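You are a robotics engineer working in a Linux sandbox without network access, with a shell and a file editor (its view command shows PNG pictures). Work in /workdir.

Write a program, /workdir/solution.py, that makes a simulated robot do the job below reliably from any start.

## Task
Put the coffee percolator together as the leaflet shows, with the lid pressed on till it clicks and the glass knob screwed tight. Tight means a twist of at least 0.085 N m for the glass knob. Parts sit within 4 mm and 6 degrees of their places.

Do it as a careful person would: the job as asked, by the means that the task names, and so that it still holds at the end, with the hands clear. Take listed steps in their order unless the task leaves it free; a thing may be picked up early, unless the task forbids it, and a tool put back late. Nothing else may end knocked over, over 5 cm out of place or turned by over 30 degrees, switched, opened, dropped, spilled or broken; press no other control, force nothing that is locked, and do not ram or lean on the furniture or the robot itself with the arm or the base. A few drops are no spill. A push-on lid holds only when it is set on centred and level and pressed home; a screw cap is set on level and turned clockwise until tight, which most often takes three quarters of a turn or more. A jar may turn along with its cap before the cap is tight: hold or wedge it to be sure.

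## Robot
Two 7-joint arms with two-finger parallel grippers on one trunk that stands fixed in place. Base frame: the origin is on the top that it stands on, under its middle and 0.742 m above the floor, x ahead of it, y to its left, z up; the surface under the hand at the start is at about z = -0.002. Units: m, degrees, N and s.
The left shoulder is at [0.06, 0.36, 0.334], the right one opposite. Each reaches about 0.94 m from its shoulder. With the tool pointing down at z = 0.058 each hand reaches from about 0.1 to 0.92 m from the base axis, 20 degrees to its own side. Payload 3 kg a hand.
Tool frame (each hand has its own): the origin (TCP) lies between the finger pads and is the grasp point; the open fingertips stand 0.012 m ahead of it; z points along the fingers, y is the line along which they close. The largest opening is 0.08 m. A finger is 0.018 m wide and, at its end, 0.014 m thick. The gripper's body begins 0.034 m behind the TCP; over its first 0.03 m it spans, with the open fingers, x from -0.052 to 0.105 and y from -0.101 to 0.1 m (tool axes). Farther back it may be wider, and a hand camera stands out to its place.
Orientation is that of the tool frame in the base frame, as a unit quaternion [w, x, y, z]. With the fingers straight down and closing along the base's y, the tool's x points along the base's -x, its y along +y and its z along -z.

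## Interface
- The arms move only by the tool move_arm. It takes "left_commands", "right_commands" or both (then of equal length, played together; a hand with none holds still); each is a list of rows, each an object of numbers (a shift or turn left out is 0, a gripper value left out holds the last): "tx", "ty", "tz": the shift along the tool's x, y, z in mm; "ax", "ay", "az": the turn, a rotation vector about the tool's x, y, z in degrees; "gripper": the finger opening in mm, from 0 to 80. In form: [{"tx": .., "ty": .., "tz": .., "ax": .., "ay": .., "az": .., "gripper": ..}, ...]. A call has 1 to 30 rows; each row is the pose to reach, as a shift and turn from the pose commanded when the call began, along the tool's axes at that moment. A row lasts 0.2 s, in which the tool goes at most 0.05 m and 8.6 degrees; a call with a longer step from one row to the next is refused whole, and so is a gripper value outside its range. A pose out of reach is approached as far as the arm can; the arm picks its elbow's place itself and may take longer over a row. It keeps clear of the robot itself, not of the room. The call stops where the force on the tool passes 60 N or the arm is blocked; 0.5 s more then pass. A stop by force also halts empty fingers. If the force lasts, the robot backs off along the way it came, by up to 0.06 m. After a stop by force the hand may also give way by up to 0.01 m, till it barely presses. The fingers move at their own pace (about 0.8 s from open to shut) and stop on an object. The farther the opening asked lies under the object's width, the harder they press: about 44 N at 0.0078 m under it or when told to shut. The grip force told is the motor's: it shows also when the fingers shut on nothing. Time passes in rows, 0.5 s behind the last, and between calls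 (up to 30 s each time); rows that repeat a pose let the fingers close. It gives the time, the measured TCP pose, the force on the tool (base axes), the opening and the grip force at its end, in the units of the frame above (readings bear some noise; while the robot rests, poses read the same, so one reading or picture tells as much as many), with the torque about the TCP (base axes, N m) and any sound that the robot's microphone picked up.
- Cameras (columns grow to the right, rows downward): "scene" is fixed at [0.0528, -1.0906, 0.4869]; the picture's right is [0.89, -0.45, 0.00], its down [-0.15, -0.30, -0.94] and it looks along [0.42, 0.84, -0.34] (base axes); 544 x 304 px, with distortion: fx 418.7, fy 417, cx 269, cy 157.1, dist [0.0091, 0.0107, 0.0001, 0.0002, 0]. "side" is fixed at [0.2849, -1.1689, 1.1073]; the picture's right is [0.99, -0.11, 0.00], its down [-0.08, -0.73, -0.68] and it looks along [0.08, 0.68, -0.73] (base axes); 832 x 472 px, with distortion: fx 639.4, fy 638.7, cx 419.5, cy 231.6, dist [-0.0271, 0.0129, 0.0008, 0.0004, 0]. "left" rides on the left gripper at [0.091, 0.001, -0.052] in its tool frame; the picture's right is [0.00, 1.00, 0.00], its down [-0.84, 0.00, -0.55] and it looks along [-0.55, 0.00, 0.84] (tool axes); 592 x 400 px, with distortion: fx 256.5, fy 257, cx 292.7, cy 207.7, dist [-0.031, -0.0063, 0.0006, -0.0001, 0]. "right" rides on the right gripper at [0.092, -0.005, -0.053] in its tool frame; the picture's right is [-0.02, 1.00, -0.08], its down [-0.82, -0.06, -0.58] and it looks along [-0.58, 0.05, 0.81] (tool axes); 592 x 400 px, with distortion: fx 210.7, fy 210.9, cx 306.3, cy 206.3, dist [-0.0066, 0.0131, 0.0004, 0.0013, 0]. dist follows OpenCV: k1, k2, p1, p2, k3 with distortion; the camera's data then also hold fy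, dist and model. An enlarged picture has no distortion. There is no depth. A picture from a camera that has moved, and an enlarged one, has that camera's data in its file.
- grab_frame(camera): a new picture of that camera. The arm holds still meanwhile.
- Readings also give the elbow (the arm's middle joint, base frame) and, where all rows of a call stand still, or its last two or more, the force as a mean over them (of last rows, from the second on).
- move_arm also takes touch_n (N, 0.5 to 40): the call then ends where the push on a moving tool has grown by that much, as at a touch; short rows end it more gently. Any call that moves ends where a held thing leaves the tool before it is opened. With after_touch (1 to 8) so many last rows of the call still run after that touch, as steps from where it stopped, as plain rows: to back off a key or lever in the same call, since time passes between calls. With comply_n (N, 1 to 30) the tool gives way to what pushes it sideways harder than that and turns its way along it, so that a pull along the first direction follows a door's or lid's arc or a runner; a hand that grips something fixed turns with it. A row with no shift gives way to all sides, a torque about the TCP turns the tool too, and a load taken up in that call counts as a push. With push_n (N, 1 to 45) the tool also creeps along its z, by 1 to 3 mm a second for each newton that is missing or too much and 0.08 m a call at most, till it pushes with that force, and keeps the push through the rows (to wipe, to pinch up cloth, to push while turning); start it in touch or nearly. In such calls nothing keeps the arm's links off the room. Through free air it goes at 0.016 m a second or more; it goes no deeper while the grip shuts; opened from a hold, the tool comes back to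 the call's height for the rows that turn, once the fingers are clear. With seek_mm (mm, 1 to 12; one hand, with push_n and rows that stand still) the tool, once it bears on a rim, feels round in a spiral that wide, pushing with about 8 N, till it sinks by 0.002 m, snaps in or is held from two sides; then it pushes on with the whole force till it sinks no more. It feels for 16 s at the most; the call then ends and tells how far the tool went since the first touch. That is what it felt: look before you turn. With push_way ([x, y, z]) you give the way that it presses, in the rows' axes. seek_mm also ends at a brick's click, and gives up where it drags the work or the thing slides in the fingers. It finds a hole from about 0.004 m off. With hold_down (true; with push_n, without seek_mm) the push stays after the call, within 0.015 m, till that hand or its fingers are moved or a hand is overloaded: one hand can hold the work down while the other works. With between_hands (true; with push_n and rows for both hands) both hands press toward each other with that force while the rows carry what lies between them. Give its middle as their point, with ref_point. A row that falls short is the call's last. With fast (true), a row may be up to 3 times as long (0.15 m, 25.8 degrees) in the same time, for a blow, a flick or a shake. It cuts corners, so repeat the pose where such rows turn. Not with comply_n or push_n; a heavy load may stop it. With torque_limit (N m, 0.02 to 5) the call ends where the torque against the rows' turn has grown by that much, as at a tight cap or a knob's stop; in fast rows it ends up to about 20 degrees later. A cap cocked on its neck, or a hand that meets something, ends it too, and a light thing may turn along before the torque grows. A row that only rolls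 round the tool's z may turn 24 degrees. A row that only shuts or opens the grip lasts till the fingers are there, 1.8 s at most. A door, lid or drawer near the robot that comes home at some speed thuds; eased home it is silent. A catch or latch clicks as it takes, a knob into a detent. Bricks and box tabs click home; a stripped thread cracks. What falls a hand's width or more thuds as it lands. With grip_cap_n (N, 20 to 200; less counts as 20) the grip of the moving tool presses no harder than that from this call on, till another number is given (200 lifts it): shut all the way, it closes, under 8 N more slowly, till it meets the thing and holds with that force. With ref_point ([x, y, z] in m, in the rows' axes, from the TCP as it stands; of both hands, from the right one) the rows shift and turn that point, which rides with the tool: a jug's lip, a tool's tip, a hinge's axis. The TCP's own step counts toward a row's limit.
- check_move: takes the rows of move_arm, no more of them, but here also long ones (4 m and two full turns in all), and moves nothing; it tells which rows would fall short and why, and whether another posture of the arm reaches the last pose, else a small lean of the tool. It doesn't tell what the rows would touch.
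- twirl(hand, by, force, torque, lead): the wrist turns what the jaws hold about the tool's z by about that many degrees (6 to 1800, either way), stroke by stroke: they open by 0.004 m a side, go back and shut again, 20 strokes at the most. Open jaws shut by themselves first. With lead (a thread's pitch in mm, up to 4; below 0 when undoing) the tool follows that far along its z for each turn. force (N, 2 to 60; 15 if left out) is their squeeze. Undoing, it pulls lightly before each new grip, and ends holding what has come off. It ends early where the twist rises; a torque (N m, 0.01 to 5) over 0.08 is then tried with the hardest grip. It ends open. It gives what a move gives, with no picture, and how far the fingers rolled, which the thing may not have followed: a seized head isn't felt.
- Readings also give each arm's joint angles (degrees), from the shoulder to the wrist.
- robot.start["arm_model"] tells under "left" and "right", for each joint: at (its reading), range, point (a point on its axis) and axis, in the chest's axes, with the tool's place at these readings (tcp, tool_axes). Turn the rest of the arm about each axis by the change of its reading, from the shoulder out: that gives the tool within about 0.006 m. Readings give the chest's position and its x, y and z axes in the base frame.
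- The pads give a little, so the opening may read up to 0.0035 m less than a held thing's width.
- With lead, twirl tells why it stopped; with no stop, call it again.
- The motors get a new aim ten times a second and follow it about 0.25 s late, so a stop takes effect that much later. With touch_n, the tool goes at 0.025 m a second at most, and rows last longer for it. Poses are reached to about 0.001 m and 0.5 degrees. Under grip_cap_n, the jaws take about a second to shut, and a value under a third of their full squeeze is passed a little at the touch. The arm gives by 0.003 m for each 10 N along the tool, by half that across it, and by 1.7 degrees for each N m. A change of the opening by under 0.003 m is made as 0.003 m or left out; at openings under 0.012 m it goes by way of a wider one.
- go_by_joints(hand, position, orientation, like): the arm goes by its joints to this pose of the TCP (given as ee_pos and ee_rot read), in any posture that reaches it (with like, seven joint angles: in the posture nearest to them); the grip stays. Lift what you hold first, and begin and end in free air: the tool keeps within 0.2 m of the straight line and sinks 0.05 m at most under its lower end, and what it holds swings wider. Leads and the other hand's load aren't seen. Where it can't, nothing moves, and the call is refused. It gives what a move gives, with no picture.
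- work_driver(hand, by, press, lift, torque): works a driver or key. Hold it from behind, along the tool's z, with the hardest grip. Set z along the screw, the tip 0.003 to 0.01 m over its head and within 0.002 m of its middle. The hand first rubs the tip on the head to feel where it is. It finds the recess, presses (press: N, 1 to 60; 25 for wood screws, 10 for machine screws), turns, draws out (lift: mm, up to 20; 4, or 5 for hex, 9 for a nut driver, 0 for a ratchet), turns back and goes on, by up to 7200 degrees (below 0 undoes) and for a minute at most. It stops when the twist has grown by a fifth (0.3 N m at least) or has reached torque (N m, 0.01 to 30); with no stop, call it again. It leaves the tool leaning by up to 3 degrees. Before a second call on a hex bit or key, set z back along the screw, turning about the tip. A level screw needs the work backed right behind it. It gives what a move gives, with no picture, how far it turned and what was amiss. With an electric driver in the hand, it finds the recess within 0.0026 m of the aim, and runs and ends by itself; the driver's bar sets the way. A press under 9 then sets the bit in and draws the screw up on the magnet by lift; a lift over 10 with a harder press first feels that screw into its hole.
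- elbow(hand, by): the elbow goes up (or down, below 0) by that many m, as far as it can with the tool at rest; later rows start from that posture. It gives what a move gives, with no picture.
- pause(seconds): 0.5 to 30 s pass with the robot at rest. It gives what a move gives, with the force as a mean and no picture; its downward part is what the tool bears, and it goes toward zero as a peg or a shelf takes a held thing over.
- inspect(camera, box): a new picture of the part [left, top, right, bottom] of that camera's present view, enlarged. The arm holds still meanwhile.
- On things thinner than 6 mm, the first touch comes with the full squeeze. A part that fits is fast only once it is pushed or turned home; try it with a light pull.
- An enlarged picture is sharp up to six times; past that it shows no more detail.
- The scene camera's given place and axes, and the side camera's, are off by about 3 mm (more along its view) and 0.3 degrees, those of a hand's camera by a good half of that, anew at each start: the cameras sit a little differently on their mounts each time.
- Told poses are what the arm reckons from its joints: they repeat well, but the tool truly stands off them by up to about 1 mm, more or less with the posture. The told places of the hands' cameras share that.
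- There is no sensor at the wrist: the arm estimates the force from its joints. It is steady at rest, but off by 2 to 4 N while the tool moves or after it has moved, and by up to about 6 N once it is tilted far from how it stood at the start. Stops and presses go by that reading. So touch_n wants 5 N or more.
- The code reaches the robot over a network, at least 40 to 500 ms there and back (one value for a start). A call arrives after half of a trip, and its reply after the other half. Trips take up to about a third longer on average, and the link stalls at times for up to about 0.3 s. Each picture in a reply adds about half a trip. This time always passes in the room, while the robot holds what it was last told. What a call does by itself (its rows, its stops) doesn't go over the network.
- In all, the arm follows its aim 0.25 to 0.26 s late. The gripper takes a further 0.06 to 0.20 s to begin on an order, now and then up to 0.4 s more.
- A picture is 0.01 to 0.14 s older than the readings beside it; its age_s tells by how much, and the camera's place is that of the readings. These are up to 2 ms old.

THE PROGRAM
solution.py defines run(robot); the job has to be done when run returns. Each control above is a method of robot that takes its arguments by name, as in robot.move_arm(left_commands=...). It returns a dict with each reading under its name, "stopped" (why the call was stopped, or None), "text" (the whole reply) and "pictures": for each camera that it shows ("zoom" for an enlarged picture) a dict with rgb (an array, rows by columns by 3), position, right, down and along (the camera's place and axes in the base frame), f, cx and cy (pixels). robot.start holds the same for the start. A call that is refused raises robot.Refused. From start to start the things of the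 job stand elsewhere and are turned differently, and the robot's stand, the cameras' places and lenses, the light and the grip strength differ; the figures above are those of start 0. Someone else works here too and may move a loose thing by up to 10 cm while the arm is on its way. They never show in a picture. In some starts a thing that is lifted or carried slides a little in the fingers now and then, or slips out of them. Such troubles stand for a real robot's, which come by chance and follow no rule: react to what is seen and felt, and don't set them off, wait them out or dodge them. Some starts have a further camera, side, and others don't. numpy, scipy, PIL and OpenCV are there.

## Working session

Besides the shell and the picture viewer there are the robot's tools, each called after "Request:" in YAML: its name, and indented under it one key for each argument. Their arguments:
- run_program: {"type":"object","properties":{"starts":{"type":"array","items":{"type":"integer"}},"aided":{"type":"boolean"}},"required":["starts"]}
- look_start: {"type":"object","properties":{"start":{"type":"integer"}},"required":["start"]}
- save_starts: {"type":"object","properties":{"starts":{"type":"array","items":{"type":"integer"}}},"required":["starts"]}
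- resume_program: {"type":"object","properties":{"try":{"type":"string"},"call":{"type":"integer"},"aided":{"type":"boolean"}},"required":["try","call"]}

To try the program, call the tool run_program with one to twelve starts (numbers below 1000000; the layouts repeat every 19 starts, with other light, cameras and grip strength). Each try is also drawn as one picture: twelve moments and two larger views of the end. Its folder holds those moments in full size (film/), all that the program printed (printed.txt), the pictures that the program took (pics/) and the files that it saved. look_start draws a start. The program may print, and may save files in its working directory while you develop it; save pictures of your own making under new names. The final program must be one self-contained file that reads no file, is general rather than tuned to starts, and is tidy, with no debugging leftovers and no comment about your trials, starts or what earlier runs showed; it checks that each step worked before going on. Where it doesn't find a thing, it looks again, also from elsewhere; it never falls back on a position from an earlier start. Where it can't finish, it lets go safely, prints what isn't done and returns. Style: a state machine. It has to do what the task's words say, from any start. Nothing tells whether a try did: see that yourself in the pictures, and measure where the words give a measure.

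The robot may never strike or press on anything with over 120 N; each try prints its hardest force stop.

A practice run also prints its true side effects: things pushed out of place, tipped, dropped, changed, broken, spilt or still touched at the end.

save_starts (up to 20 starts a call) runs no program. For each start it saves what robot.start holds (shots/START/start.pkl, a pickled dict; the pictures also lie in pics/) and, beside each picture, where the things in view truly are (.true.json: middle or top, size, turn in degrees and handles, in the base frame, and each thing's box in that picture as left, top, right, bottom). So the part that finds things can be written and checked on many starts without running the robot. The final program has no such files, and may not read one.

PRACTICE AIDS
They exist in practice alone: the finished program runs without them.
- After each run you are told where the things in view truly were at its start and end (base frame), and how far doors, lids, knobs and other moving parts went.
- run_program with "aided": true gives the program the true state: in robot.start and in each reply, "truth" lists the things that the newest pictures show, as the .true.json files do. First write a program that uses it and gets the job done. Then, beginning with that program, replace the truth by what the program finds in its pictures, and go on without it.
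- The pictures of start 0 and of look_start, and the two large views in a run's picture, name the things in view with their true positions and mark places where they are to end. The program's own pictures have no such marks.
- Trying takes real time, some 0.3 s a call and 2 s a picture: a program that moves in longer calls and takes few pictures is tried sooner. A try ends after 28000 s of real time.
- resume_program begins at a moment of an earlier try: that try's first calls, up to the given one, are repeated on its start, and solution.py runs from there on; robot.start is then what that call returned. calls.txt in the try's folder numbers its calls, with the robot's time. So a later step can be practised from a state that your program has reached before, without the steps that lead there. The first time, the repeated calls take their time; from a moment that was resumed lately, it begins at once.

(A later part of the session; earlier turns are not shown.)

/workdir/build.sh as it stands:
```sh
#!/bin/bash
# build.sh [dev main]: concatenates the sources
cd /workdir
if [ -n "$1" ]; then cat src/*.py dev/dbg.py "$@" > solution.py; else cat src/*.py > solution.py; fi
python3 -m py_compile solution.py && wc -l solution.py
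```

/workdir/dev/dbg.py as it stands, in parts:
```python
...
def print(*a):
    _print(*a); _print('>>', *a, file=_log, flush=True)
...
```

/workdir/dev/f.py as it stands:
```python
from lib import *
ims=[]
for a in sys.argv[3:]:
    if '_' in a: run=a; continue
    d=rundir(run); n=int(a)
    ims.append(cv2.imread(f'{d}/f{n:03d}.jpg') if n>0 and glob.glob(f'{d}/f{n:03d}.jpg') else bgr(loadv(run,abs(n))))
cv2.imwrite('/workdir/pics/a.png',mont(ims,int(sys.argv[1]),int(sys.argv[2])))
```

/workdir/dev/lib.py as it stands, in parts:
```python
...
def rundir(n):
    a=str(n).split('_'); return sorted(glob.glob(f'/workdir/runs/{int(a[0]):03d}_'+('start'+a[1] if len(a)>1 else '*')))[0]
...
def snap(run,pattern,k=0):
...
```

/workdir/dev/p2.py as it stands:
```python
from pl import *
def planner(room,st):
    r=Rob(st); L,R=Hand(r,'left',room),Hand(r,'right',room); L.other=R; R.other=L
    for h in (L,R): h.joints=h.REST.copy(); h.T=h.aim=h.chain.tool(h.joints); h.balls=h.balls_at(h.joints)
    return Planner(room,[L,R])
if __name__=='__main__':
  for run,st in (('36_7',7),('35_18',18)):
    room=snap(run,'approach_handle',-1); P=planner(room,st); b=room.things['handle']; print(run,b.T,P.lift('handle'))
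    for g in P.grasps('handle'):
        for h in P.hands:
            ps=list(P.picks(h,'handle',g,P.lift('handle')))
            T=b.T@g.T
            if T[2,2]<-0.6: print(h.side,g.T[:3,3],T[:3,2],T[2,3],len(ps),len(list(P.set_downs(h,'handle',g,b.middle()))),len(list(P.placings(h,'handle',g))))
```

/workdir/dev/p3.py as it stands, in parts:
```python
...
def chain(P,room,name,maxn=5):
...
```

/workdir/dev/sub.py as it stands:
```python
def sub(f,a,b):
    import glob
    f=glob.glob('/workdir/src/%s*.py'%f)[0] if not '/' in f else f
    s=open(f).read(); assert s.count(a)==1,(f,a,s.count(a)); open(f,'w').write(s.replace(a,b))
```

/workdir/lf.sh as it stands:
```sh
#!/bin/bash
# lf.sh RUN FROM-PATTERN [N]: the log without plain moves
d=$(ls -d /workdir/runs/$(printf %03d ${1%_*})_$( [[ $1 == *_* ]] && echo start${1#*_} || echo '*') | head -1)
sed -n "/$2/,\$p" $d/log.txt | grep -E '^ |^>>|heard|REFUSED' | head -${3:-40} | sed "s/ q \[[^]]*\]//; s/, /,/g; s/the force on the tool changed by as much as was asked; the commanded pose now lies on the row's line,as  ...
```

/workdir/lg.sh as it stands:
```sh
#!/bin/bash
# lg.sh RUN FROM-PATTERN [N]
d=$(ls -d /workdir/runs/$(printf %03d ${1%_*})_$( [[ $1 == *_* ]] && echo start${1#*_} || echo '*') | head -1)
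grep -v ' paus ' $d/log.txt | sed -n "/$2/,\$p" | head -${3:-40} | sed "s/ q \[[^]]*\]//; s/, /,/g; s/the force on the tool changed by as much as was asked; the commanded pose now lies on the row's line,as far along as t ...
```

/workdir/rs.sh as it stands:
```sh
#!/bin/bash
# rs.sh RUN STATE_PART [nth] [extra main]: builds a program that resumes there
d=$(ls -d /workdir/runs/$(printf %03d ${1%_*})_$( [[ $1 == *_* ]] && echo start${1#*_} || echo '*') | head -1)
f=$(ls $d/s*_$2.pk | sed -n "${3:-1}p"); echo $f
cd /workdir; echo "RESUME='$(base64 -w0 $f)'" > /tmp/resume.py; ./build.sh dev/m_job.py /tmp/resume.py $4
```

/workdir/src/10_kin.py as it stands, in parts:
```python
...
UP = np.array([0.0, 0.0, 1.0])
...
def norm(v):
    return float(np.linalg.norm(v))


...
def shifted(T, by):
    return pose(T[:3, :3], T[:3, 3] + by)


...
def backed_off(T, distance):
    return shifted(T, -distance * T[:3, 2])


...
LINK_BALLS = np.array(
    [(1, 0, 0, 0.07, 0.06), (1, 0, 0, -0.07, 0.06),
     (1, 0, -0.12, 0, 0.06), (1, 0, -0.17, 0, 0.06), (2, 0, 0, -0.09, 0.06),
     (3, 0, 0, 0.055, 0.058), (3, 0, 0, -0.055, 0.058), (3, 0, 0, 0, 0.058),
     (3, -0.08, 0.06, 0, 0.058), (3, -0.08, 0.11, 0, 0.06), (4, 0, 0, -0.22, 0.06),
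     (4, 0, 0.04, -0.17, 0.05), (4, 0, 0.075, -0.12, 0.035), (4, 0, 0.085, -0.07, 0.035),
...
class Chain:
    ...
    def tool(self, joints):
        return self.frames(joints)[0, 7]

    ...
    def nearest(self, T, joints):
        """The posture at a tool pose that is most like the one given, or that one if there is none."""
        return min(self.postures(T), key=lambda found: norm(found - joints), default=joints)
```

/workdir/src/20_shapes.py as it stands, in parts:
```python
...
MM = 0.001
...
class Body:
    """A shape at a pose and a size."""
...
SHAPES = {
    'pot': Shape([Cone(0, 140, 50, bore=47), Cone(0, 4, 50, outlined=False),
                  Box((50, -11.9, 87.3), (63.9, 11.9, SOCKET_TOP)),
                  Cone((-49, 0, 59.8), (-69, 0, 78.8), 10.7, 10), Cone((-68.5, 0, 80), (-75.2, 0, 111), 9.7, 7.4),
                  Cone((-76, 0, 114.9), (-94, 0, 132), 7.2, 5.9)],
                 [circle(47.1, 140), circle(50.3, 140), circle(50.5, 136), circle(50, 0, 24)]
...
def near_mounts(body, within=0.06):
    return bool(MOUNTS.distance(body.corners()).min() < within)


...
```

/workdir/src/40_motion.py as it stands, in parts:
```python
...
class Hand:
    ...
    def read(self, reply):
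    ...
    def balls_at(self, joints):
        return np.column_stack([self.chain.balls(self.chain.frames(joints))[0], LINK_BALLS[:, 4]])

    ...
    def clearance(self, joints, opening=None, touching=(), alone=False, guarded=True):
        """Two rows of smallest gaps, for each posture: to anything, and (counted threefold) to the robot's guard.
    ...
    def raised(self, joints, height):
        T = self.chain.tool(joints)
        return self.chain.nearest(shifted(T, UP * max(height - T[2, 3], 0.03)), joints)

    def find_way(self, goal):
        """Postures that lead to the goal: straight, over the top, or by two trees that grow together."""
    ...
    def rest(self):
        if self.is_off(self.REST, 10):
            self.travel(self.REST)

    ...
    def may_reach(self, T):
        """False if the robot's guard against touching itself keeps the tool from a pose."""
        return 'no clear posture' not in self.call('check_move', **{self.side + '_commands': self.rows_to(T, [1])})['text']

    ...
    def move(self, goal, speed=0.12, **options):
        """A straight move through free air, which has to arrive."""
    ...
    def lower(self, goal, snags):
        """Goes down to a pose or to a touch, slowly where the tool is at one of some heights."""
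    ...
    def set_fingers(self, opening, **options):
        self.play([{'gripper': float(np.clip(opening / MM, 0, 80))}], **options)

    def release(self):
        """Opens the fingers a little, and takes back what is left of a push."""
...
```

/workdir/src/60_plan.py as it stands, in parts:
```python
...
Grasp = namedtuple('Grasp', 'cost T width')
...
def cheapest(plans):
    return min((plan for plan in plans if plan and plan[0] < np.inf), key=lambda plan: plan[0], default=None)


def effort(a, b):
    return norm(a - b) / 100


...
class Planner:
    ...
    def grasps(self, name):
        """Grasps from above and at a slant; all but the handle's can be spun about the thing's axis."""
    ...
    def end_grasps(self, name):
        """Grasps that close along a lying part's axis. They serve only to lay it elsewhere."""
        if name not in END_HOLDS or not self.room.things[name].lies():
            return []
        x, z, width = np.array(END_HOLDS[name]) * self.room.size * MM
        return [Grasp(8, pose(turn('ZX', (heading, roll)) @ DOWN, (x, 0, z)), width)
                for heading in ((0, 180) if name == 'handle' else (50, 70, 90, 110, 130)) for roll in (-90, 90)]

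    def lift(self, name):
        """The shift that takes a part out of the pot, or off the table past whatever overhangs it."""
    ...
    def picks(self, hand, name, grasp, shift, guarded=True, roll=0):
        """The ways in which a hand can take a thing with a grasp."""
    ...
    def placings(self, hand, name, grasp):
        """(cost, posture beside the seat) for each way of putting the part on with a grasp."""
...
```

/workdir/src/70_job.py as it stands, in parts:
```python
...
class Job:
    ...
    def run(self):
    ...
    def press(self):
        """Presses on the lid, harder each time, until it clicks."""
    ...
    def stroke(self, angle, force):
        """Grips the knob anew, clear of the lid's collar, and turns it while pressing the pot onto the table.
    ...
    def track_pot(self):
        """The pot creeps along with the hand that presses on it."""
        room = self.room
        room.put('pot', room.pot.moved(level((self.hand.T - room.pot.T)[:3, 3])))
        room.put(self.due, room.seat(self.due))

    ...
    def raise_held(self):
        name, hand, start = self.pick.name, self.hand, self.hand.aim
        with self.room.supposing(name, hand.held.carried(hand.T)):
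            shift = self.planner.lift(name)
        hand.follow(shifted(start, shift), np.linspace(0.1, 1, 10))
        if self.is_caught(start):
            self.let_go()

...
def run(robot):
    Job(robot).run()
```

```bash
cd /workdir/dev; python3 f.py 3 300 40_44 -77 -78 -79 -80 -84 -85; cat > p5.py <<'EOF'
from p3 import *
room=snap('40_44','approach_handle',0); P=planner(room,6)
b=room.things['handle']; shift=P.lift('handle')
for guarded in (True,False):
  for g in P.grasps('handle'):
    for h in P.hands:
        for k in P.picks(h,'handle',g,shift,guarded):
            T=b.T@k.grasp.T; j=h.chain.nearest(T,k.joints)
            print(guarded,tag(k),T[:3,2],T[:3,0],j.round(),h.clearance(j[None],0.03,('handle',),True).ravel())
EOF
python3 p5.py; ls ../runs/040_start44/s*approach_handle* | head -2; sed -n 1,200p ../src/10_kin.py | grep -n "BALLS\|pedestal" -A3 | head -60
```

```text
False han r6.2 p75 x-21 [ 0.5593  0.7875 -0.2588] [0.1499 0.211  0.9659] [ -4.  75. -64. 157.  63. 128. -43.] [ 0.0091 -0.0867]
False han r8.3 p45 x-15 [-0.5765  0.4094 -0.7071] [-0.5765  0.4094  0.7071] [ 74.  80. -72. 169.  67. 101. -59.] [ 0.0064 -0.0947]
False han r6.1 p60 x-15 [-0.7061  0.5014 -0.5   ] [-0.4077  0.2895  0.866 ] [-52.  10.   9. 166.  -8.  65.   1.] [ 0.017  -0.0178]
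False han r6.1 p75 x-15 [-0.7875  0.5593 -0.2588] [-0.211   0.1499  0.9659] [-33.  23.  -7. 156.  -3.  76.  -3.] [ 0.0148 -0.0203]
False han r8.8 p60 x-38 [ 0.5014  0.7061 -0.5   ] [0.2895 0.4077 0.866 ] [  8.  82. -72. 164.  71. 128. -39.] [ 0.0191 -0.0567]
False han r10.8 p60 x-38 [ 0.5014  0.7061 -0.5   ] [-0.2895 -0.4077 -0.866 ] [ -31.  -75. -117.  168.  -54.   86. -111.] [ 0.0072 -0.0567]
False han r8.1 p75 x-38 [ 0.5593  0.7875 -0.2588] [0.1499 0.211  0.9659] [-61.  24. -33. 161.  36.  81. -11.] [ 0.0193 -0.0562]
../runs/040_start44/s1047_approach_handle.pk
../runs/040_start44/s1208_approach_handle.pk
104:LINK_BALLS = np.array(
105-    [(1, 0, 0, 0.07, 0.06), (1, 0, 0, -0.07, 0.06),
106-     (1, 0, -0.12, 0, 0.06), (1, 0, -0.17, 0, 0.06), (2, 0, 0, -0.09, 0.06),
107-     (3, 0, 0, 0.055, 0.058), (3, 0, 0, -0.055, 0.058), (3, 0, 0, 0, 0.058),
--
116:UPPER_BALLS, WRIST_BALLS = slice(0, 5), slice(13, None)
117-
118-
119-def balls_along(a, b, radius, count):
--
123:PEDESTAL_BALLS = np.vstack([balls_along((0.06, -0.36, 0.05), (0.06, -0.36, 0.33), 0.062, 9),
124-                            balls_along((0.05, -0.36, 0.02), (-0.03, -0.36, 0.02), 0.085, 3)])
125:TRUNK_BALLS = np.vstack([balls_along((0, 0, 0.015), (0, 0, 0.035), 0.06, 2),
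126-                         balls_along((-0.01, 0, 0.12), (-0.16, 0, 0.83), 0.03, 20),
127-                         balls_along((-0.18, 0, 0.9), (-0.12, 0, 0.92), 0.1, 2)]
128-                        + [balls_along((0.056, y, 0.095), (-0.085, y, 0.095), 0.021, 6) for y in (-0.015, 0.015)])
--
151:        self.pedestal = PEDESTAL_BALLS @ self.flip
152-
153-    def frames(self, joints):
154-        theta = np.radians(np.atleast_2d(joints) * JOINT_SIGN + JOINT_ZERO)
--
167:        F = frames[:, LINK_BALLS[:, 0].astype(int)]
168:        return np.einsum('nbij,bj->nbi', F[..., :3, :3], apply(self.flip, LINK_BALLS[:, 1:4])) + F[..., :3, 3]
169-
170-    def margin(self, joints):
171-        """How many degrees the nearest joint is from its end."""
```

View /workdir/pics/a.png

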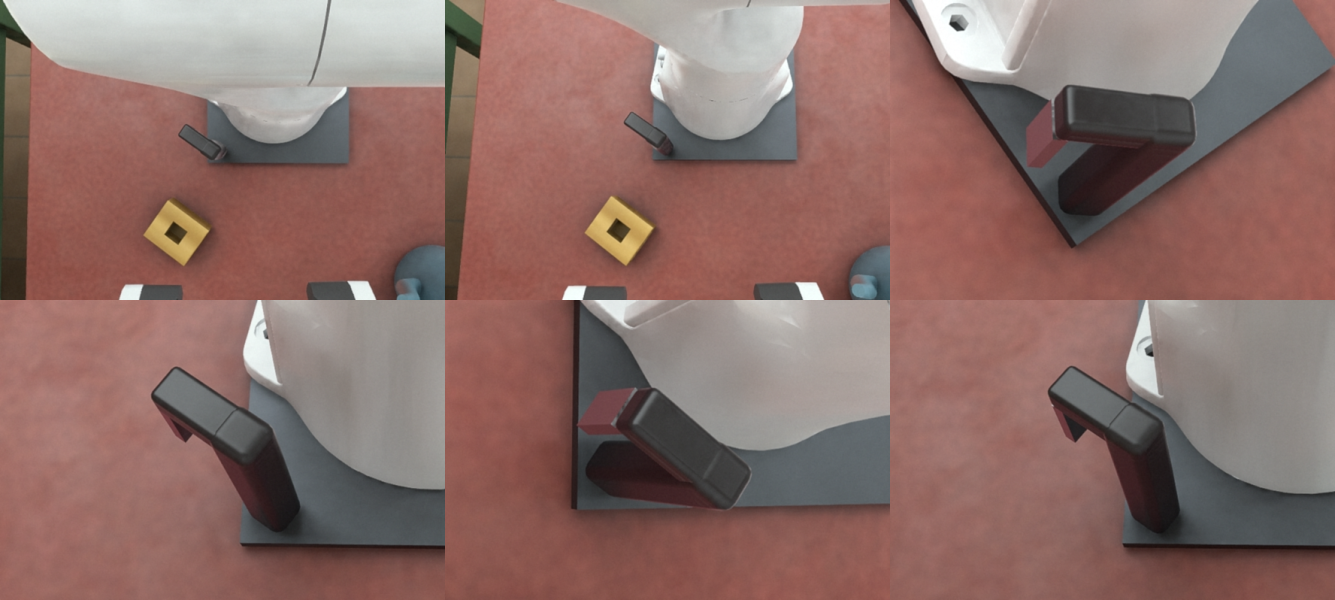

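```bash
cd /workdir; cat > dev/x_q.py <<'EOF'
def experiment(job, robot):
    room=job.room; P=job.planner; b=room.things['handle']; shift=P.lift('handle')
    for hand in job.hands:
        hand.rest(); hand.set_fingers(0.033)
    for g in P.grasps('handle'):
        for h in job.hands:
            for k in P.picks(h,'handle',g,shift,False):
                T=b.T@k.grasp.T; out=[]
                for back in (-2,2,6,10,14,20):
                    U=backed_off(T,back*MM); j=h.chain.nearest(U,k.joints)
                    out.append('%d:%s(%.0f)'%(back,'ok' if h.may_reach(U) else 'NO',h.clearance(j[None],0.033,('handle',),True)[1,0]/3/MM))
                print(h.side,(g.T[:3,3]/MM).round(),T[:3,2].round(2),*out)
EOF
./rs.sh 40_44 approach_handle 1 dev/x_q.py; ls runs/040_start44/ | grep approach_handle | sort -V | head -2
```

```text
/workdir/runs/040_start44/s1047_approach_handle.pk
2280 solution.py
s373_approach_handle.pk
s535_approach_handle.pk
```

```bash
cd /workdir; sed -i 's/f=$(ls $d\/s\*_$2.pk | sed/f=$(ls $d\/s*_$2.pk | sort -V | sed/' rs.sh; ./rs.sh 40_44 approach_handle 1 dev/x_q.py
```

```text
/workdir/runs/040_start44/s373_approach_handle.pk
2280 solution.py
```

Request:
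resume_program:
  try: "040_start44"
  call: 373
  aided: true

```text
start 44: the program ran to its end; ended at 578 s after 46 calls; force stops 0; side effects: none; picture: runs/041_start44/film.png
truly, at the start (base frame, m): percolator pot middle [0.325, -0.142, 0.062], turned -158.0 degrees; pump stem middle [0.428, 0.178, 0.065], turned -50.0 degrees; brass spring middle [0.119, -0.196, 0.003], turned -22.0 degrees; coffee basket middle [0.309, 0.04, 0.019], turned 62.0 degrees; spreader plate middle [0.439, 0.323, 0.001], turned -30.0 degrees; pot handle middle [0.132, -0.447, 0.043], turned 55.0 degrees; pot lid middle [0.382, -0.33, 0.01], turned 112.0 degrees; glass knob middle [0.354, -0.058, 0.01], turned 137.0 degrees; leaflet middle [0.597, -0.33, 0.135], turned -91.0 degrees
truly, at the end (base frame, m): percolator pot middle [0.308, -0.17, 0.062], turned 74.0 degrees; pump stem middle [0.312, -0.155, 0.068], turned 146.0 degrees; brass spring middle [0.313, -0.155, 0.068], turned -127.0 degrees; coffee basket middle [0.313, -0.155, 0.102], turned -77.0 degrees; spreader plate middle [0.313, -0.156, 0.125], turned 148.0 degrees; pot handle middle [0.132, -0.447, 0.043], turned 55.0 degrees; pot lid middle [0.312, -0.155, 0.139], turned -9.0 degrees; glass knob middle [0.312, -0.155, 0.163], turned 75.0 degrees
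right [-21.   0.  91.] [ 0.56  0.79 -0.26] -2:NO(-31) 2:NO(-27) 6:NO(-23) 10:NO(-19) 14:NO(-16) 20:NO(-12)
right [-15.   0.  83.] [-0.58  0.41 -0.71] -2:NO(-33) 2:NO(-30) 6:ok(-28) 10:ok(-25) 14:ok(-23) 20:ok(-19)
right [-15.   0.  81.] [-0.71  0.5  -0.5 ] -2:NO(-8) 2:NO(-4) 6:ok(-1) 10:ok(2) 14:ok(5) 20:ok(11)
right [-15.   0.  79.] [-0.79  0.56 -0.26] -2:NO(-9) 2:ok(-5) 6:ok(-1) 10:ok(3) 14:ok(7) 20:ok(13)
right [-38.   0.  90.] [ 0.5   0.71 -0.5 ] -2:NO(-20) 2:NO(-17) 6:NO(-14) 10:NO(-11) 14:NO(-7) 20:ok(-2)
right [-38.   0.  90.] [ 0.5   0.71 -0.5 ] -2:NO(-20) 2:NO(-17) 6:NO(-14) 10:NO(-11) 14:NO(-7) 20:ok(-2)
right [-38.   0.  88.] [ 0.56  0.79 -0.26] -2:NO(-20) 2:NO(-17) 6:NO(-14) 10:NO(-11) 14:NO(-8) 20:ok(-3)
```

```bash
cd /workdir/dev; cat > /tmp/e.py <<'EOF'
from sub import sub
sub('60',"""        grasps = self.grasps(name) + self.end_grasps(name) * lying
        for guarded in (True, False)[:1 + near_mounts(body)]:
""","""        deep = self.grasps(name) + self.end_grasps(name) * lying
        shallow = [grasp._replace(cost=grasp.cost + 3, T=backed_off(grasp.T, 8 * MM)) for grasp in deep]
        for grasps, guarded in ((deep, True), (deep + shallow, False) if near_mounts(body) else (shallow, True)):
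""")
EOF
PYTHONPATH=. python3 /tmp/e.py; cd ..; ./rs.sh 40_44 approach_handle 1
```

```text
/workdir/runs/040_start44/s373_approach_handle.pk
2269 solution.py
```

Request:
resume_program:
  try: "040_start44"
  call: 373
  aided: true

```text
start 44: the program ran to its end; ended at 683 s after 74 calls; force stops 0; side effects: none; picture: runs/042_start44/film.png
truly, at the start (base frame, m): percolator pot middle [0.325, -0.142, 0.062], turned -158.0 degrees; pump stem middle [0.428, 0.178, 0.065], turned -50.0 degrees; brass spring middle [0.119, -0.196, 0.003], turned -22.0 degrees; coffee basket middle [0.309, 0.04, 0.019], turned 62.0 degrees; spreader plate middle [0.439, 0.323, 0.001], turned -30.0 degrees; pot handle middle [0.132, -0.447, 0.043], turned 55.0 degrees; pot lid middle [0.382, -0.33, 0.01], turned 112.0 degrees; glass knob middle [0.354, -0.058, 0.01], turned 137.0 degrees; leaflet middle [0.597, -0.33, 0.135], turned -91.0 degrees
truly, at the end (base frame, m): percolator pot middle [0.308, -0.171, 0.062], turned 75.0 degrees; spreader plate middle [0.313, -0.156, 0.125], turned 148.0 degrees; pot handle middle [0.332, -0.081, 0.07], turned 75.0 degrees; pot lid middle [0.312, -0.156, 0.139], turned -8.0 degrees; glass knob middle [0.312, -0.156, 0.163], turned 75.0 degrees
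The percolator is put together.
```

```bash
cd /workdir; cat > dev/x_c.py <<'EOF'
def experiment(job, robot):
    hand=job.hand; start=hand.aim
    job.raise_held(); print('held after lift', bool(hand.held))
    hand.lower(start,[start[2,3]+0.007,start[2,3]])
    job.press(); hand.move(shifted(hand.aim, (hand.T - hand.aim)[2, 3] * UP))
    job.raise_held(); print('held after lift', bool(hand.held))
    job.begin=job.examine; job.run()
EOF
./rs.sh 40_47 press_lid 1 dev/x_c.py
```

```text
/workdir/runs/040_start47/s169_press_lid.pk
2276 solution.py
```

Request:
resume_program:
  try: "040_start47"
  call: 169
  aided: true

```text
start 47: the program ran to its end; ended at 691 s after 271 calls; force stops 0; side effects: none; picture: runs/043_start47/film.png
truly, at the start (base frame, m): percolator pot middle [0.373, -0.079, 0.057], turned 111.0 degrees; pump stem middle [0.523, -0.036, 0.06], turned -157.0 degrees; brass spring middle [0.239, 0.122, 0.001], turned 104.0 degrees; coffee basket middle [0.13, 0.21, 0.016], turned -122.0 degrees; spreader plate middle [0.313, 0.055, -0.001], turned -79.0 degrees; pot handle middle [0.231, -0.079, 0.039], turned -163.0 degrees; pot lid middle [0.404, -0.281, 0.008], turned 96.0 degrees; glass knob middle [0.092, -0.21, 0.008], turned -4.0 degrees; leaflet middle [0.608, -0.322, 0.124], turned -99.0 degrees; handle block middle [0.241, -0.396, 0.008], turned -79.0 degrees
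truly, at the end (base frame, m): percolator pot middle [0.367, -0.084, 0.057], turned 79.0 degrees; pump stem middle [0.37, -0.07, 0.064], turned 143.0 degrees; brass spring middle [0.369, -0.07, 0.064], turned 39.0 degrees; coffee basket middle [0.369, -0.07, 0.096], turned -165.0 degrees; spreader plate middle [0.37, -0.07, 0.118], turned -161.0 degrees; pot handle middle [0.384, 0.004, 0.065], turned 79.0 degrees; pot lid middle [0.37, -0.069, 0.131], turned 77.0 degrees; glass knob middle [0.37, -0.069, 0.154], turned -93.0 degrees
held after lift True
held after lift False
knob: the left hand did not arrive: out of reach
knob: the left hand did not arrive: out of reach
knob: the left hand did not arrive: out of reach
The percolator is put together.
```

```bash
cd /workdir; grep "pot_follows\|height\|seated" runs/043_start47/log.txt | cut -c1-150; ./rs.sh 40_47 recover_knob 8; ls runs/040_start47 | grep recover_knob | tr '\n' ' '
```

```text
   fit pot_follows pot v52 ag 0.97 at [367.3 -65.8  -7.9] d [0.3 0.3 0.3] tilt 0.1 yaw 110.9 s 0.924
   fit pot_follows pot v53 ag 0.36 at [367.  -65.1  -8. ] d [0.1 0.6 0.2] tilt 0.4 yaw 114.9 s 0.924
   fit pot_follows pot v53 ag 0.98 at [367.1 -65.4  33. ] d [0.3 0.3 0.6] tilt 0.2 yaw 111.0 s 0.924
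   height knob 165.7
   fit see_seated knob v74 ag 0.82 at [370.3 -68.8 138.6] d [-0.   0.  -0.2] tilt 0.3 yaw 79.7 s 0.931
   seated knob True true ([0.369, -0.069, 0.154], -93.0, 0)
   height handle 26.8
   fit see_seated handle v81 ag 0.98 at [387.1  15.6  17.4] d [-0.3 -2.2 -0.3] tilt 1.9 yaw 79.7 s 0.919
   seated handle True true ([0.384, 0.004, 0.065], 79.0, 2)
seated 7 cpu 41
/workdir/runs/040_start47/s656_recover_knob.pk
2269 solution.py
s196_recover_knob.pk s200_recover_knob.pk s204_recover_knob.pk s293_recover_knob.pk s383_recover_knob.pk s474_recover_knob.pk s566_recover_knob.pk s656_recover_knob.pk s659_recover_knob.pk s661_recover_knob.pk s663_recover_knob.pk s665_recover_knob.pk 
```

Request:
resume_program:
  try: "040_start47"
  call: 656
  aided: true

```text
start 47: the program ran to its end; ended at 1295 s after 227 calls; force stops 0; side effects: none; picture: runs/044_start47/film.png
truly, at the start (base frame, m): percolator pot middle [0.373, -0.079, 0.057], turned 111.0 degrees; pump stem middle [0.523, -0.036, 0.06], turned -157.0 degrees; brass spring middle [0.239, 0.122, 0.001], turned 104.0 degrees; coffee basket middle [0.13, 0.21, 0.016], turned -122.0 degrees; spreader plate middle [0.313, 0.055, -0.001], turned -79.0 degrees; pot handle middle [0.231, -0.079, 0.039], turned -163.0 degrees; pot lid middle [0.404, -0.281, 0.008], turned 96.0 degrees; glass knob middle [0.092, -0.21, 0.008], turned -4.0 degrees; leaflet middle [0.608, -0.322, 0.124], turned -99.0 degrees; handle block middle [0.241, -0.396, 0.008], turned -79.0 degrees
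truly, at the end (base frame, m): percolator pot middle [0.371, -0.086, 0.057], turned 57.0 degrees; spreader plate middle [0.379, -0.073, 0.118], turned -137.0 degrees; pot handle middle [0.418, -0.011, 0.065], turned 57.0 degrees; pot lid middle [0.379, -0.074, 0.131], turned 56.0 degrees; glass knob middle [0.379, -0.074, 0.154], turned -91.0 degrees
The percolator is put together.
```

```bash
cd /workdir; grep "pot_follows\|height\|seated" runs/044_start47/log.txt | cut -c1-150; grep -B12 -A8 "out of reach" runs/043_start47/log.txt | grep -v " paus " | sed "s/, /,/g; s/F \[[^]]*\] Mz [-0-9.]*//" | cut -c1-330 | head -34
```

```text
   fit pot_follows closed v166 ag 0.41 at [379.  -62.4  -6.5] d [-2.1 -0.1  1.1] tilt 0.2 yaw 107.5 s 0.924
   height knob 166.0
   fit see_seated knob v180 ag 0.89 at [379.2 -73.5 138.7] d [ 0. -0. -0.] tilt 0.5 yaw 58.2 s 0.931
   seated knob True true ([0.378, -0.074, 0.154], -90.0, 0)
   height handle 27.6
   fit see_seated handle v187 ag 0.89 at [425.9  -0.1  19. ] d [-1.7 -1.5  1. ] tilt 2.2 yaw 58.3 s 0.927
   seated handle True true ([0.418, -0.011, 0.065], 57.0, 2)
seated 7 cpu 25
== take knob call 204
   fit take knob v59 ag 1.00 at [  92.  -210.7   -7.5] d [0.2 0.7 0.2] tilt 0.0 yaw 0.2 s 0.931
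206 move l t 330.0 [0.0987,-0.2045,0.049]  op 0.0479 0.1 q [64,31,19,128,8,12,-62]  {'touch_n': 9} 
207 move l t 332.0 [0.0915,-0.2108,0.0171]  op 0.0479 0.1 q [67,37,17,125,7,9,-61]  {'touch_n': 9} 
   fit take knob v60 ag 0.98 at [  92.1 -210.4   -7.3] d [0.1 0.3 0.3] tilt 0.0 yaw 0.2 s 0.930
   fit take knob v60 ag 0.98 at [  92.2 -210.4   -7.2] d [-1.5 -1.3 -1.5] tilt 0.0 yaw 0.2 s 0.929
   fit take knob v60 ag 0.98 at [  92.1 -210.5   -7.3] d [1.8 1.9 2.1] tilt 0.0 yaw 0.2 s 0.930
209 move l t 333.2 [0.0919,-0.2107,0.0157]  op 0.0479 0.2 q [67,37,17,125,7,9,-61]  {'touch_n': 9} 
210 move l t 334.6 [0.0919,-0.2108,0.0156]  op 0.0309 28.5 q [67,37,17,125,7,9,-61]  {'grip_cap_n': 30} 
211 move l t 336.3 [0.0924,-0.2101,0.0855]  op 0.0309 28.5 q [64,27,20,128,8,16,-60]   
== carry knob call 211
212 go_by_joints left REFUSED it found no way there; nothing moved
213 move l t 338.0 [0.0936,-0.2142,0.1391]  op 0.0309 28.4 q [61,20,23,128,10,23,-60]   ['left hand out of reach,approached as far as the arm can: row 3 (row 3: the arm would meet the other arm; short by 0.016 m and 0.0 degrees)']
214 move l t 338.9 [0.0935,-0.2144,0.1394]  op 0.0309 28.3 q [61,20,23,128,10,23,-60]   ['left hand out of reach,approached as far as the arm can: row 1 (row 1: the arm would meet the other arm; short by 0.016 m and 0.0 degrees)']
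>> knob: the left hand did not arrive: out of reach
== recover knob call 214
215 move l t 339.7 [0.0935,-0.2144,0.1393]  op 0.0309 28.7 q [61,20,23,128,10,23,-60]   ['left hand out of reach,approached as far as the arm can: row 1 (row 1: the arm would meet the other arm; short by 0.007 m and 0.0 degrees)']
== set_down knob call 215
216 go_by_joints left REFUSED it found no way there; nothing moved
217 move l t 342.4 [0.0935,-0.2144,0.1393]  op 0.0309 28.5 q [61,20,23,128,10,23,-60]   ['left hand out of reach,approached as far as the arm can: row 1 (row 1: the arm would meet the other arm; short by 0.02 m and 0.0 degrees)']
218 move l t 343.2 [0.0935,-0.2144,0.1393]  op 0.0309 28.7 q [61,20,23,128,10,23,-60]   ['left hand out of reach,approached as far as the arm can: row 1 (row 1: the arm would meet the other arm; short by 0.02 m and 0.0 degrees)']
>> knob: the left hand did not arrive: out of reach
== recover knob call 218
219 move l t 344.0 [0.0935,-0.2144,0.1393]  op 0.0309 28.9 q [61,20,23,128,10,23,-60]   ['left hand out of reach,approached as far as the arm can: row 1 (row 1: the arm would meet the other arm; short by 0.007 m and 0.0 degrees)']
== set_down knob call 219
220 go_by_joints left REFUSED it found no way there; nothing moved
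221 move l t 346.8 [0.0935,-0.2144,0.1393]  op 0.0309 28.5 q [61,20,23,128,10,23,-60]   ['left hand out of reach,approached as far as the arm can: row 1 (row 1: the arm would meet the other arm; short by 0.02 m and 0.0 degrees)']
222 move l t 347.6 [0.0935,-0.2144,0.1393]  op 0.0309 28.5 q [61,20,23,128,10,23,-60]   ['left hand out of reach,approached as far as the arm can: row 1 (row 1: the arm would meet the other arm; short by 0.02 m and 0.0 degrees)']
>> knob: the left hand did not arrive: out of reach
== recover knob call 222
223 move l t 348.5 [0.0935,-0.2144,0.1393]  op 0.0309 29.1 q [61,20,23,128,10,23,-60]   ['left hand out of reach,approached as far as the arm can: row 1 (row 1: the arm would meet the other arm; short by 0.007 m and 0.0 degrees)']
== set_down knob call 223
224 go_b l t 352.3 [0.4005,0.1004,0.2197]  op 0.0309 28.4 q [24,-15,14,158,14,21,-18]  dq0.5  
225 go_b l t 354.0 [0.4,0.0998,0.0848]  op 0.0309 28.1 q [25,11,13,158,10,-5,-17]  dq2.4  
```

```bash
cd /workdir; W=130 ./lg.sh 44_47 "== recover knob" 16; cd dev; python3 f.py 2 400 44_47 166 -166; cat > p5.py <<'EOF'
from p3 import *
room=snap('43_47','carry_knob',0); P=planner(room,9); h=P.hands[0]; h.opening=0.031
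for j in ([67,37,17,125,7,9,-61],[64,27,20,128,8,16,-60],[61,20,23,128,10,23,-60],[58,14,26,128,12,30,-60]):
    j=np.array(j,float); b=h.balls_at(j); o=h.other.balls
    d=np.linalg.norm(b[:,None,:3]-o[None,:,:3],axis=-1)-b[:,None,3]-o[None,:,3]
    i,k=np.unravel_index(d.argmin(),d.shape)
    print(h.clearance(j[None]).ravel(),d.min(),LINK_BALLS[i],LINK_BALLS[k],h.chain.tool(j)[:3,3])
EOF
python3 p5.py; sed -n 100,130p ../src/10_kin.py
```

```text
== recover knob call 656
657 move l t 938.0 [0.4509,0.098,0.1537] F [-2.1,-0.1,0.5] Mz -0.13 op 0.0309 28.4 
 fit pot_follows closed v166 ag 0.41 at [379. -62.4 -6.5] d [-2.1 -0.1 1.1] tilt 0.2 yaw 107.5 s 0.924
== set_down knob call 658
659 go_b l t 941.1 [0.5004,0.0998,0.0828] F [-2.7,-1.4,3.1] Mz 0.05 op 0.0309 28.6 dq0.7 
 fit see_held knob v167 ag 0.99 at [500.5 100.7 61.9] d [-0. -0.2 -0.3] tilt 1.0 yaw -0.1 s 0.937
662 move l t 943.7 [0.4998,0.0999,0.039] F [-0.3,1.4,2.4] Mz 0.2 op 0.0309 28.3 
663 move l t 946.2 [0.5003,0.0998,0.0144] F [-2.1,-0.2,3.3] Mz -0.05 op 0.0309 28.3 {'touch_n': 6} ["stopped in row 6 (left hand):
664 move l t 947.7 [0.5001,0.0999,0.0144] F [-2.6,0.4,2.4] Mz -0.02 op 0.0309 28.4 {'touch_n': 6} ["stopped in row 4 (left hand): 
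665 move l t 948.7 [0.5001,0.0999,0.0143] F [-2.8,0.5,2.4] Mz -0.04 op 0.0428 0.2 
666 move l t 950.1 [0.4987,0.1015,0.0743] F [-0.5,0.8,0.4] Mz -0.16 op 0.0428 0.0 
== examine knob call 666
667 go_b l t 951.9 [0.5743,0.3835,0.3571] F [-1.2,0.9,1.7] Mz -0.04 op 0.0428 0.0 dq0.4 
668 go_b l t 953.7 [0.3248,0.5463,0.6128] F [-0.9,-1.6,1.6] Mz -0.16 op 0.0428 0.1 dq1.9 
669 go_b r t 956.0 [0.4387,-0.0598,0.3212] F [-0.6,2.0,-1.0] Mz 0.04 op 0.0503 0.3 dq4.5 
 fit see_pot closed v168 ag 1.00 at [376.5 -68.4 -7.4] d [ 1.2 -0.1 0.2] tilt 0.0 yaw 74.4 s 0.924
[0.0164 0.0121] 0.04994795634560581 [5.    0.085 0.04  0.    0.052] [1.   0.   0.   0.07 0.06] [ 0.105  -0.2193  0.0222]
[0.0339 0.0208] 0.03393683286711095 [ 5.     0.085 -0.01   0.     0.05 ] [1.   0.   0.   0.07 0.06] [ 0.1069 -0.2184  0.0908]
[ 0.0199 -0.0213] 0.01990852978420081 [6.    0.    0.    0.07  0.047] [1.   0.   0.   0.07 0.06] [ 0.1086 -0.2219  0.1468]
[ 0.0106 -0.0491] 0.010649587685562789 [6.    0.    0.    0.07  0.047] [1.   0.   0.   0.07 0.06] [ 0.1064 -0.2165  0.1917]
JOINT_ZERO = np.array([0, 0, 0, 0, 0, 180, 180])
MIRROR = np.diag([1.0, -1.0, 1.0, 1.0])

# Balls (frame, x, y, z, radius) that cover the links; frame 7 is the tool.
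LINK_BALLS = np.array(
    [(1, 0, 0, 0.07, 0.06), (1, 0, 0, -0.07, 0.06),
     (1, 0, -0.12, 0, 0.06), (1, 0, -0.17, 0, 0.06), (2, 0, 0, -0.09, 0.06),
     (3, 0, 0, 0.055, 0.058), (3, 0, 0, -0.055, 0.058), (3, 0, 0, 0, 0.058),
     (3, -0.08, 0.06, 0, 0.058), (3, -0.08, 0.11, 0, 0.06), (4, 0, 0, -0.22, 0.06),
     (4, 0, 0.04, -0.17, 0.05), (4, 0, 0.075, -0.12, 0.035), (4, 0, 0.085, -0.07, 0.035),
     (4, 0, 0.07, 0, 0.06), (5, 0, 0, 0, 0.052), (5, 0.045, 0, 0, 0.05),
     (5, 0.085, -0.01, 0, 0.05), (5, 0.085, 0.04, 0, 0.052), (6, 0, 0, 0.07, 0.047)]
    + [(7, 0, y, -0.118, 0.026) for y in (-0.07, -0.04, 0.04, 0.07)]
    + [(7, 0, y, -0.088, 0.028) for y in np.linspace(-0.078, 0.078, 6)]
    + [(7, 0, y, -0.053, 0.021) for y in np.linspace(-0.085, 0.085, 9)]
    + [(7, 0.088, 0, -0.056, 0.024), (7, 0.055, 0, -0.08, 0.018), (7, -0.036, 0, -0.058, 0.023)])
UPPER_BALLS, WRIST_BALLS = slice(0, 5), slice(13, None)


def balls_along(a, b, radius, count):
    return np.column_stack([np.linspace(a, b, count), np.full(count, radius)])


PEDESTAL_BALLS = np.vstack([balls_along((0.06, -0.36, 0.05), (0.06, -0.36, 0.33), 0.062, 9),
                            balls_along((0.05, -0.36, 0.02), (-0.03, -0.36, 0.02), 0.085, 3)])
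TRUNK_BALLS = np.vstack([balls_along((0, 0, 0.015), (0, 0, 0.035), 0.06, 2),
                         balls_along((-0.01, 0, 0.12), (-0.16, 0, 0.83), 0.03, 20),
                         balls_along((-0.18, 0, 0.9), (-0.12, 0, 0.92), 0.1, 2)]
                        + [balls_along((0.056, y, 0.095), (-0.085, y, 0.095), 0.021, 6) for y in (-0.015, 0.015)])
```

View /workdir/pics/a.png

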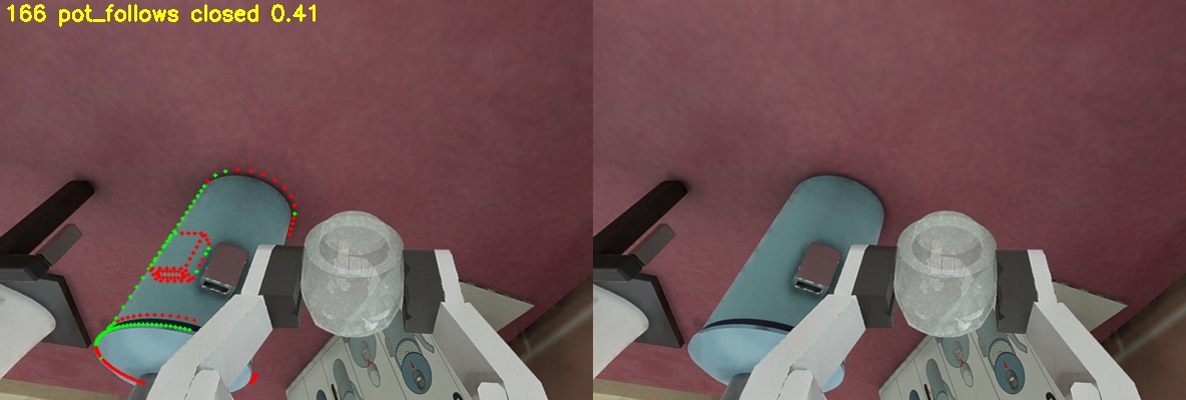

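```bash
cd /workdir/dev; cat > p5.py <<'EOF'
from p3 import *
import zlib
d=pickle.loads(zlib.decompress(open(rundir('43_47')+'/s214_recover_knob.pk','rb').read()))
d0=pickle.loads(zlib.decompress(open(rundir('43_47')+'/s211_carry_knob.pk','rb').read()))
room=snap('43_47','carry_knob',0); P=planner(room,9); h=P.hands[0]; h.opening=0.031
h.other.joints=d['hands'][1]['joints'][1]; h.other.balls=h.other.balls_at(h.other.joints); print(h.other.joints)
for j in (d0['hands'][0]['joints'][1],d['hands'][0]['joints'][1]):
    b=h.balls_at(j); o=h.other.balls
    D=np.linalg.norm(b[:,None,:3]-o[None,:,:3],axis=-1)-b[:,None,3]-o[None,:,3]
    print(j,h.clearance(j[None]).ravel(),h.chain.tool(j)[:3,3],h.chain.tool(j)[:3,:3].T.ravel())
    for f in np.argsort(D.ravel())[:4]:
        i,k=np.unravel_index(f,D.shape); print('  ',round(D[i,k],4),LINK_BALLS[i],LINK_BALLS[k],b[i],o[k])
EOF
python3 p5.py; cd ..; cat > dev/x_c.py <<'EOF'
def experiment(job, robot):
    hand=job.hand; start=hand.aim; held=hand.held
    job.raise_held(); print('held after lift', bool(hand.held))
    hand.lower(start,[start[2,3]])
    job.track_pot(); job.stroke(120,12); hand.release(); hand.set_fingers(0,grip_cap_n=30); hand.held=held
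    job.raise_held(); print('held after lift', bool(hand.held))
    job.begin=job.examine; job.run()
EOF
./rs.sh 40_39 screw_knob 1 dev/x_c.py; grep -c REFUSED runs/040_start39/log.txt
```

```text
[-33.2 -35.   -1.1 110.   -0.6 105.1 -34.1]
[ 64.2  27.   20.9 128.9   8.3  16.7 -60.1] [0.0325 0.0165] [ 0.0926 -0.21    0.0852] [ 0.6785  0.6887 -0.2556  0.7122 -0.702  -0.0007 -0.1799 -0.1815 -0.9668]
   0.0325 [5.    0.085 0.04  0.    0.052] [1.   0.   0.   0.07 0.06] [ 0.1362 -0.1623  0.3236  0.052 ] [ 0.0983 -0.3014  0.334   0.06  ]
   0.0355 [ 5.     0.085 -0.01   0.     0.05 ] [1.   0.   0.   0.07 0.06] [ 0.1272 -0.1714  0.2753  0.05  ] [ 0.0983 -0.3014  0.334   0.06  ]
   0.0585 [6.    0.    0.    0.07  0.047] [1.   0.   0.   0.07 0.06] [ 0.1173 -0.1852  0.2177  0.047 ] [ 0.0983 -0.3014  0.334   0.06  ]
   0.0694 [5.    0.045 0.    0.    0.05 ] [1.   0.   0.   0.07 0.06] [ 0.1178 -0.1315  0.2799  0.05  ] [ 0.0983 -0.3014  0.334   0.06  ]
[ 61.7  20.2  23.6 128.8  10.1  23.5 -60.2] [ 0.0195 -0.0225] [ 0.0928 -0.2146  0.1393] [ 0.6771  0.6877 -0.262   0.7117 -0.7025 -0.0045 -0.1871 -0.1834 -0.9651]
   0.0195 [ 5.     0.085 -0.01   0.     0.05 ] [1.   0.   0.   0.07 0.06] [ 0.1288 -0.1757  0.329   0.05  ] [ 0.0983 -0.3014  0.334   0.06  ]
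   0.0228 [6.    0.    0.    0.07  0.047] [1.   0.   0.   0.07 0.06] [ 0.1184 -0.1895  0.2715  0.047 ] [ 0.0983 -0.3014  0.334   0.06  ]
   0.0344 [ 7.     0.    -0.07  -0.118  0.026] [1.   0.   0.   0.07 0.06] [ 0.1647 -0.2422  0.2528  0.026 ] [ 0.0983 -0.3014  0.334   0.06  ]
   0.0352 [5.    0.085 0.04  0.    0.052] [1.   0.   0.   0.07 0.06] [ 0.1382 -0.1665  0.3773  0.052 ] [ 0.0983 -0.3014  0.334   0.06  ]
/workdir/runs/040_start39/s467_screw_knob.pk
2276 solution.py
0
```

```bash
cd /workdir/dev; cat > /tmp/e.py <<'EOF'
from sub import sub
sub('40',"""    def raised(self, joints, height):
        T = self.chain.tool(joints)
        return self.chain.nearest(shifted(T, UP * max(height - T[2, 3], 0.03)), joints)
""","""    def raised(self, joints, height):
        \"\"\"The posture with the tool at a height, and farther ahead where it would be hemmed in there.\"\"\"
        T, need = self.chain.tool(joints), np.minimum(self.clearance(joints), 0.025) - 0.004
        ahead = (self.chain.nearest(shifted(T, (x, 0, max(height - T[2, 3], 0.03))), joints) for x in (0, 0.05, 0.12))
        return next((via for via in ahead if (self.clearance(via) >= need).all()), joints)
""")
EOF
PYTHONPATH=. python3 /tmp/e.py; cat >> p5.py <<'EOF'
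h.joints=d0['hands'][0]['joints'][1]; h.T=h.chain.tool(h.joints); x=d0['hands'][0]['held']; h.held=Body(SHAPES[x[1]],x[2],x[3]); g=Grasp(*d0['job']['pick'][1][4][1])
pl=cheapest((c+effort(h.joints,j),j) for c,j in P.placings(h,'knob',g)); t=time.time()
for j in h.find_way(pl[1]): print(j.round(),h.chain.tool(j)[:3,3],h.clearance(j).ravel())
print(time.time()-t)
EOF
python3 p5.py | tail -4; cd ..; ./rs.sh 40_39 screw_knob 1 dev/x_c.py
```

```text
   0.0352 [5.    0.085 0.04  0.    0.052] [1.   0.   0.   0.07 0.06] [ 0.1382 -0.1665  0.3773  0.052 ] [ 0.0983 -0.3014  0.334   0.06  ]
[ 17.   1.   9. 113.   4.  60. -75.] [0.5823 0.1043 0.3657] [0.0961 0.6104]
[ 15.   5.  26. 135.  20.  35. -79.] [0.445  0.0002 0.2087] [0.0671 0.6106]
0.18987607955932617
/workdir/runs/040_start39/s467_screw_knob.pk
2278 solution.py
```

Request:
resume_program:
  try: "040_start39"
  call: 467
  aided: true

```text
start 39: the program ran to its end; ended at 1257 s after 326 calls; force stops 0; side effects: none; picture: runs/045_start39/film.png
truly, at the start (base frame, m): percolator pot middle [0.304, 0.217, 0.058], turned -178.0 degrees; pump stem middle [0.101, 0.533, 0.061], turned -125.0 degrees; brass spring middle [0.369, 0.628, -0.001], turned 169.0 degrees; coffee basket middle [0.139, -0.017, 0.016], turned 70.0 degrees; spreader plate middle [0.595, 0.383, -0.002], turned -155.0 degrees; pot handle middle [0.351, 0.093, 0.04], turned -43.0 degrees; pot lid middle [0.312, 0.536, 0.006], turned 129.0 degrees; glass knob middle [0.467, 0.166, 0.007], turned -70.0 degrees; leaflet middle [0.636, 0.018, 0.126], turned -89.0 degrees; handle block middle [0.311, -0.157, 0.019], turned -70.0 degrees
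truly, at the end (base frame, m): percolator pot middle [0.282, 0.207, 0.058], turned 34.0 degrees; pump stem middle [0.294, 0.215, 0.065], turned 44.0 degrees; brass spring middle [0.294, 0.215, 0.065], turned -1.0 degrees; coffee basket middle [0.294, 0.215, 0.099], turned -80.0 degrees; spreader plate middle [0.294, 0.215, 0.122], turned 36.0 degrees; pot handle middle [0.359, 0.259, 0.066], turned 34.0 degrees; pot lid middle [0.295, 0.216, 0.135], turned -101.0 degrees; glass knob middle [0.295, 0.216, 0.16], turned 6.0 degrees
held after lift True
held after lift False
knob: it is not to be seen there
The percolator is put together.
```

```bash
cd /workdir; grep "pot_follows\|height\|seated\|screw " runs/045_*/log.txt | cut -c1-120
```

```text
   fit pot_follows closed v125 ag 0.98 at [292.7 213.6  -9. ] d [-0.3  0.1 -0.4] tilt 0.1 yaw -173.5 s 0.966
   screw 69 0.02 12 167.3
   fit pot_follows closed v126 ag 0.18 at [296.6 212.6  -7.1] d [-0.2 -0.9  1.4] tilt 0.1 yaw -172.9 s 0.966
   fit pot_follows closed v126 ag 0.92 at [292.8 212.3  29.8] d [-0.6 -0.8 -0.8] tilt 0.1 yaw -173.7 s 0.966
== screw knob call 559
   screw 87 -0.03 12.0 167.9
   screw 219 0.02 12.2 166.7
   screw 265 -0.01 13.5 168.2
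   screw 397 0.0 14.0 166.1
   screw 529 -0.05 15.3 167.0
   screw 642 0.02 16.6 167.2
   screw 670 0.05 17.7 167.5
   screw 699 0.0 18.0 167.8
   screw 727 0.01 18.3 168.1
   screw 755 0.07 18.6 167.8
   screw 783 0.04 18.9 167.6
   screw 805 0.16 19.1 168.1
   screw 813 0.16 20.6 167.8
   screw 820 0.03 22.1 168.1
   screw 829 0.12 22.1 167.5
   screw 837 0.26 23.6 167.3
   fit see_seated knob v158 ag 0.95 at [294.6 215.7 144.9] d [ 0.  -0.   0.1] tilt 0.5 yaw 154.1 s 0.975
   seated knob True true ([0.295, 0.216, 0.16], 126.0, 0)
   height handle 28.5
   fit see_seated handle v183 ag 0.97 at [369.4 266.9  18.3] d [-2.1 -1.1  0.2] tilt 1.9 yaw 34.7 s 0.960
   seated handle True true ([0.359, 0.259, 0.066], 34.0, 2)
seated 7 cpu 185
```

```bash
cd /workdir; W=140 ./lf.sh 45_39 "== examine knob" 32 | grep -v "see_pot"
```

```text
 search knob v128..129 109 score 0.00 None cpu 0
 search knob v128..129 56 score 0.53 (([292.,212.,160.]),'tilt 7 yaw -177') cpu 5
 search knob v130..131 56 score 0.47 (([296.,215.,165.]),'tilt 22 yaw 167') cpu 5
 locate knob v131 ag 0.56 at [292.4 211.4 152.2] d [0. 0. -0.2] tilt 0.1 yaw -172.7 s 0.960
 search knob v128..129 84 score 0.00 (([272.,244., 44.]),'tilt 0 yaw -173') cpu 5
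 locate knob None true ([0.293,0.213,0.167],-140.0,0)
>> knob: it is not to be seen there
 search pot v132..147 24 score 0.65 (([292.,211., 59.]),'tilt 0 yaw -177') cpu 6
 search knob v132..147 1 score 0.03 (([179.,-467., 5.]),'tilt 0 yaw 0') cpu 3
 search knob v132..147 108 score 0.06 (([308.,-138., 8.]),'tilt 124 yaw -94') cpu 22
 search block v132..147 12 score 0.20 (([297.,-161., 7.]),'tilt 0 yaw 107') cpu 3
 search block v132..147 72 score 0.67 (([310.,-157., 20.]),'tilt 90 yaw 65') cpu 9
 search handle v132..147 24 score 0.49 (([361., 82., 40.]),'tilt 0 yaw -44') cpu 14
 search knob v150..151 109 score 0.00 None cpu 0
 search knob v150..151 56 score 0.55 (([292.,212.,160.]),'tilt 11 yaw 175') cpu 6
 search knob v152..153 56 score 0.50 (([292.,213.,163.]),'tilt 1 yaw -174') cpu 5
 locate knob v153 ag 0.64 at [291.5 212.4 149.4] d [0.2 -0.3 0.3] tilt 1.0 yaw -174.2 s 0.973
 search knob v150..151 84 score 0.00 (([292.,250., 44.]),'tilt 0 yaw -173') cpu 5
 locate knob (([292.,213.,164.]),1) true ([0.293,0.213,0.167],-140.0,0)
 take knob v154 ag 0.96 at [292.4 212.4 149.8] d [0.6 0.6 0.3] tilt 1.7 yaw -174.2 s 0.978
 take knob v155 ag 0.93 at [293.4 212.8 151.1] d [1. 0.3 1.4] tilt 0.4 yaw -174.2 s 0.971
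 take knob v155 ag 0.93 at [293.4 212.8 151.2] d [-0.6 -0.3 -0.9] tilt 0.4 yaw -174.2 s 0.970
 take knob v155 ag 0.94 at [293.2 212.7 151.] d [2.6 1. 3.6] tilt 0.3 yaw -174.2 s 0.972
 screw 87 -0.03 12.0 167.9
 screw 219 0.02 12.2 166.7
 screw 265 -0.01 13.5 168.2
 screw 397 0.0 14.0 166.1
 screw 529 -0.05 15.3 167.0
 screw 642 0.02 16.6 167.2
```

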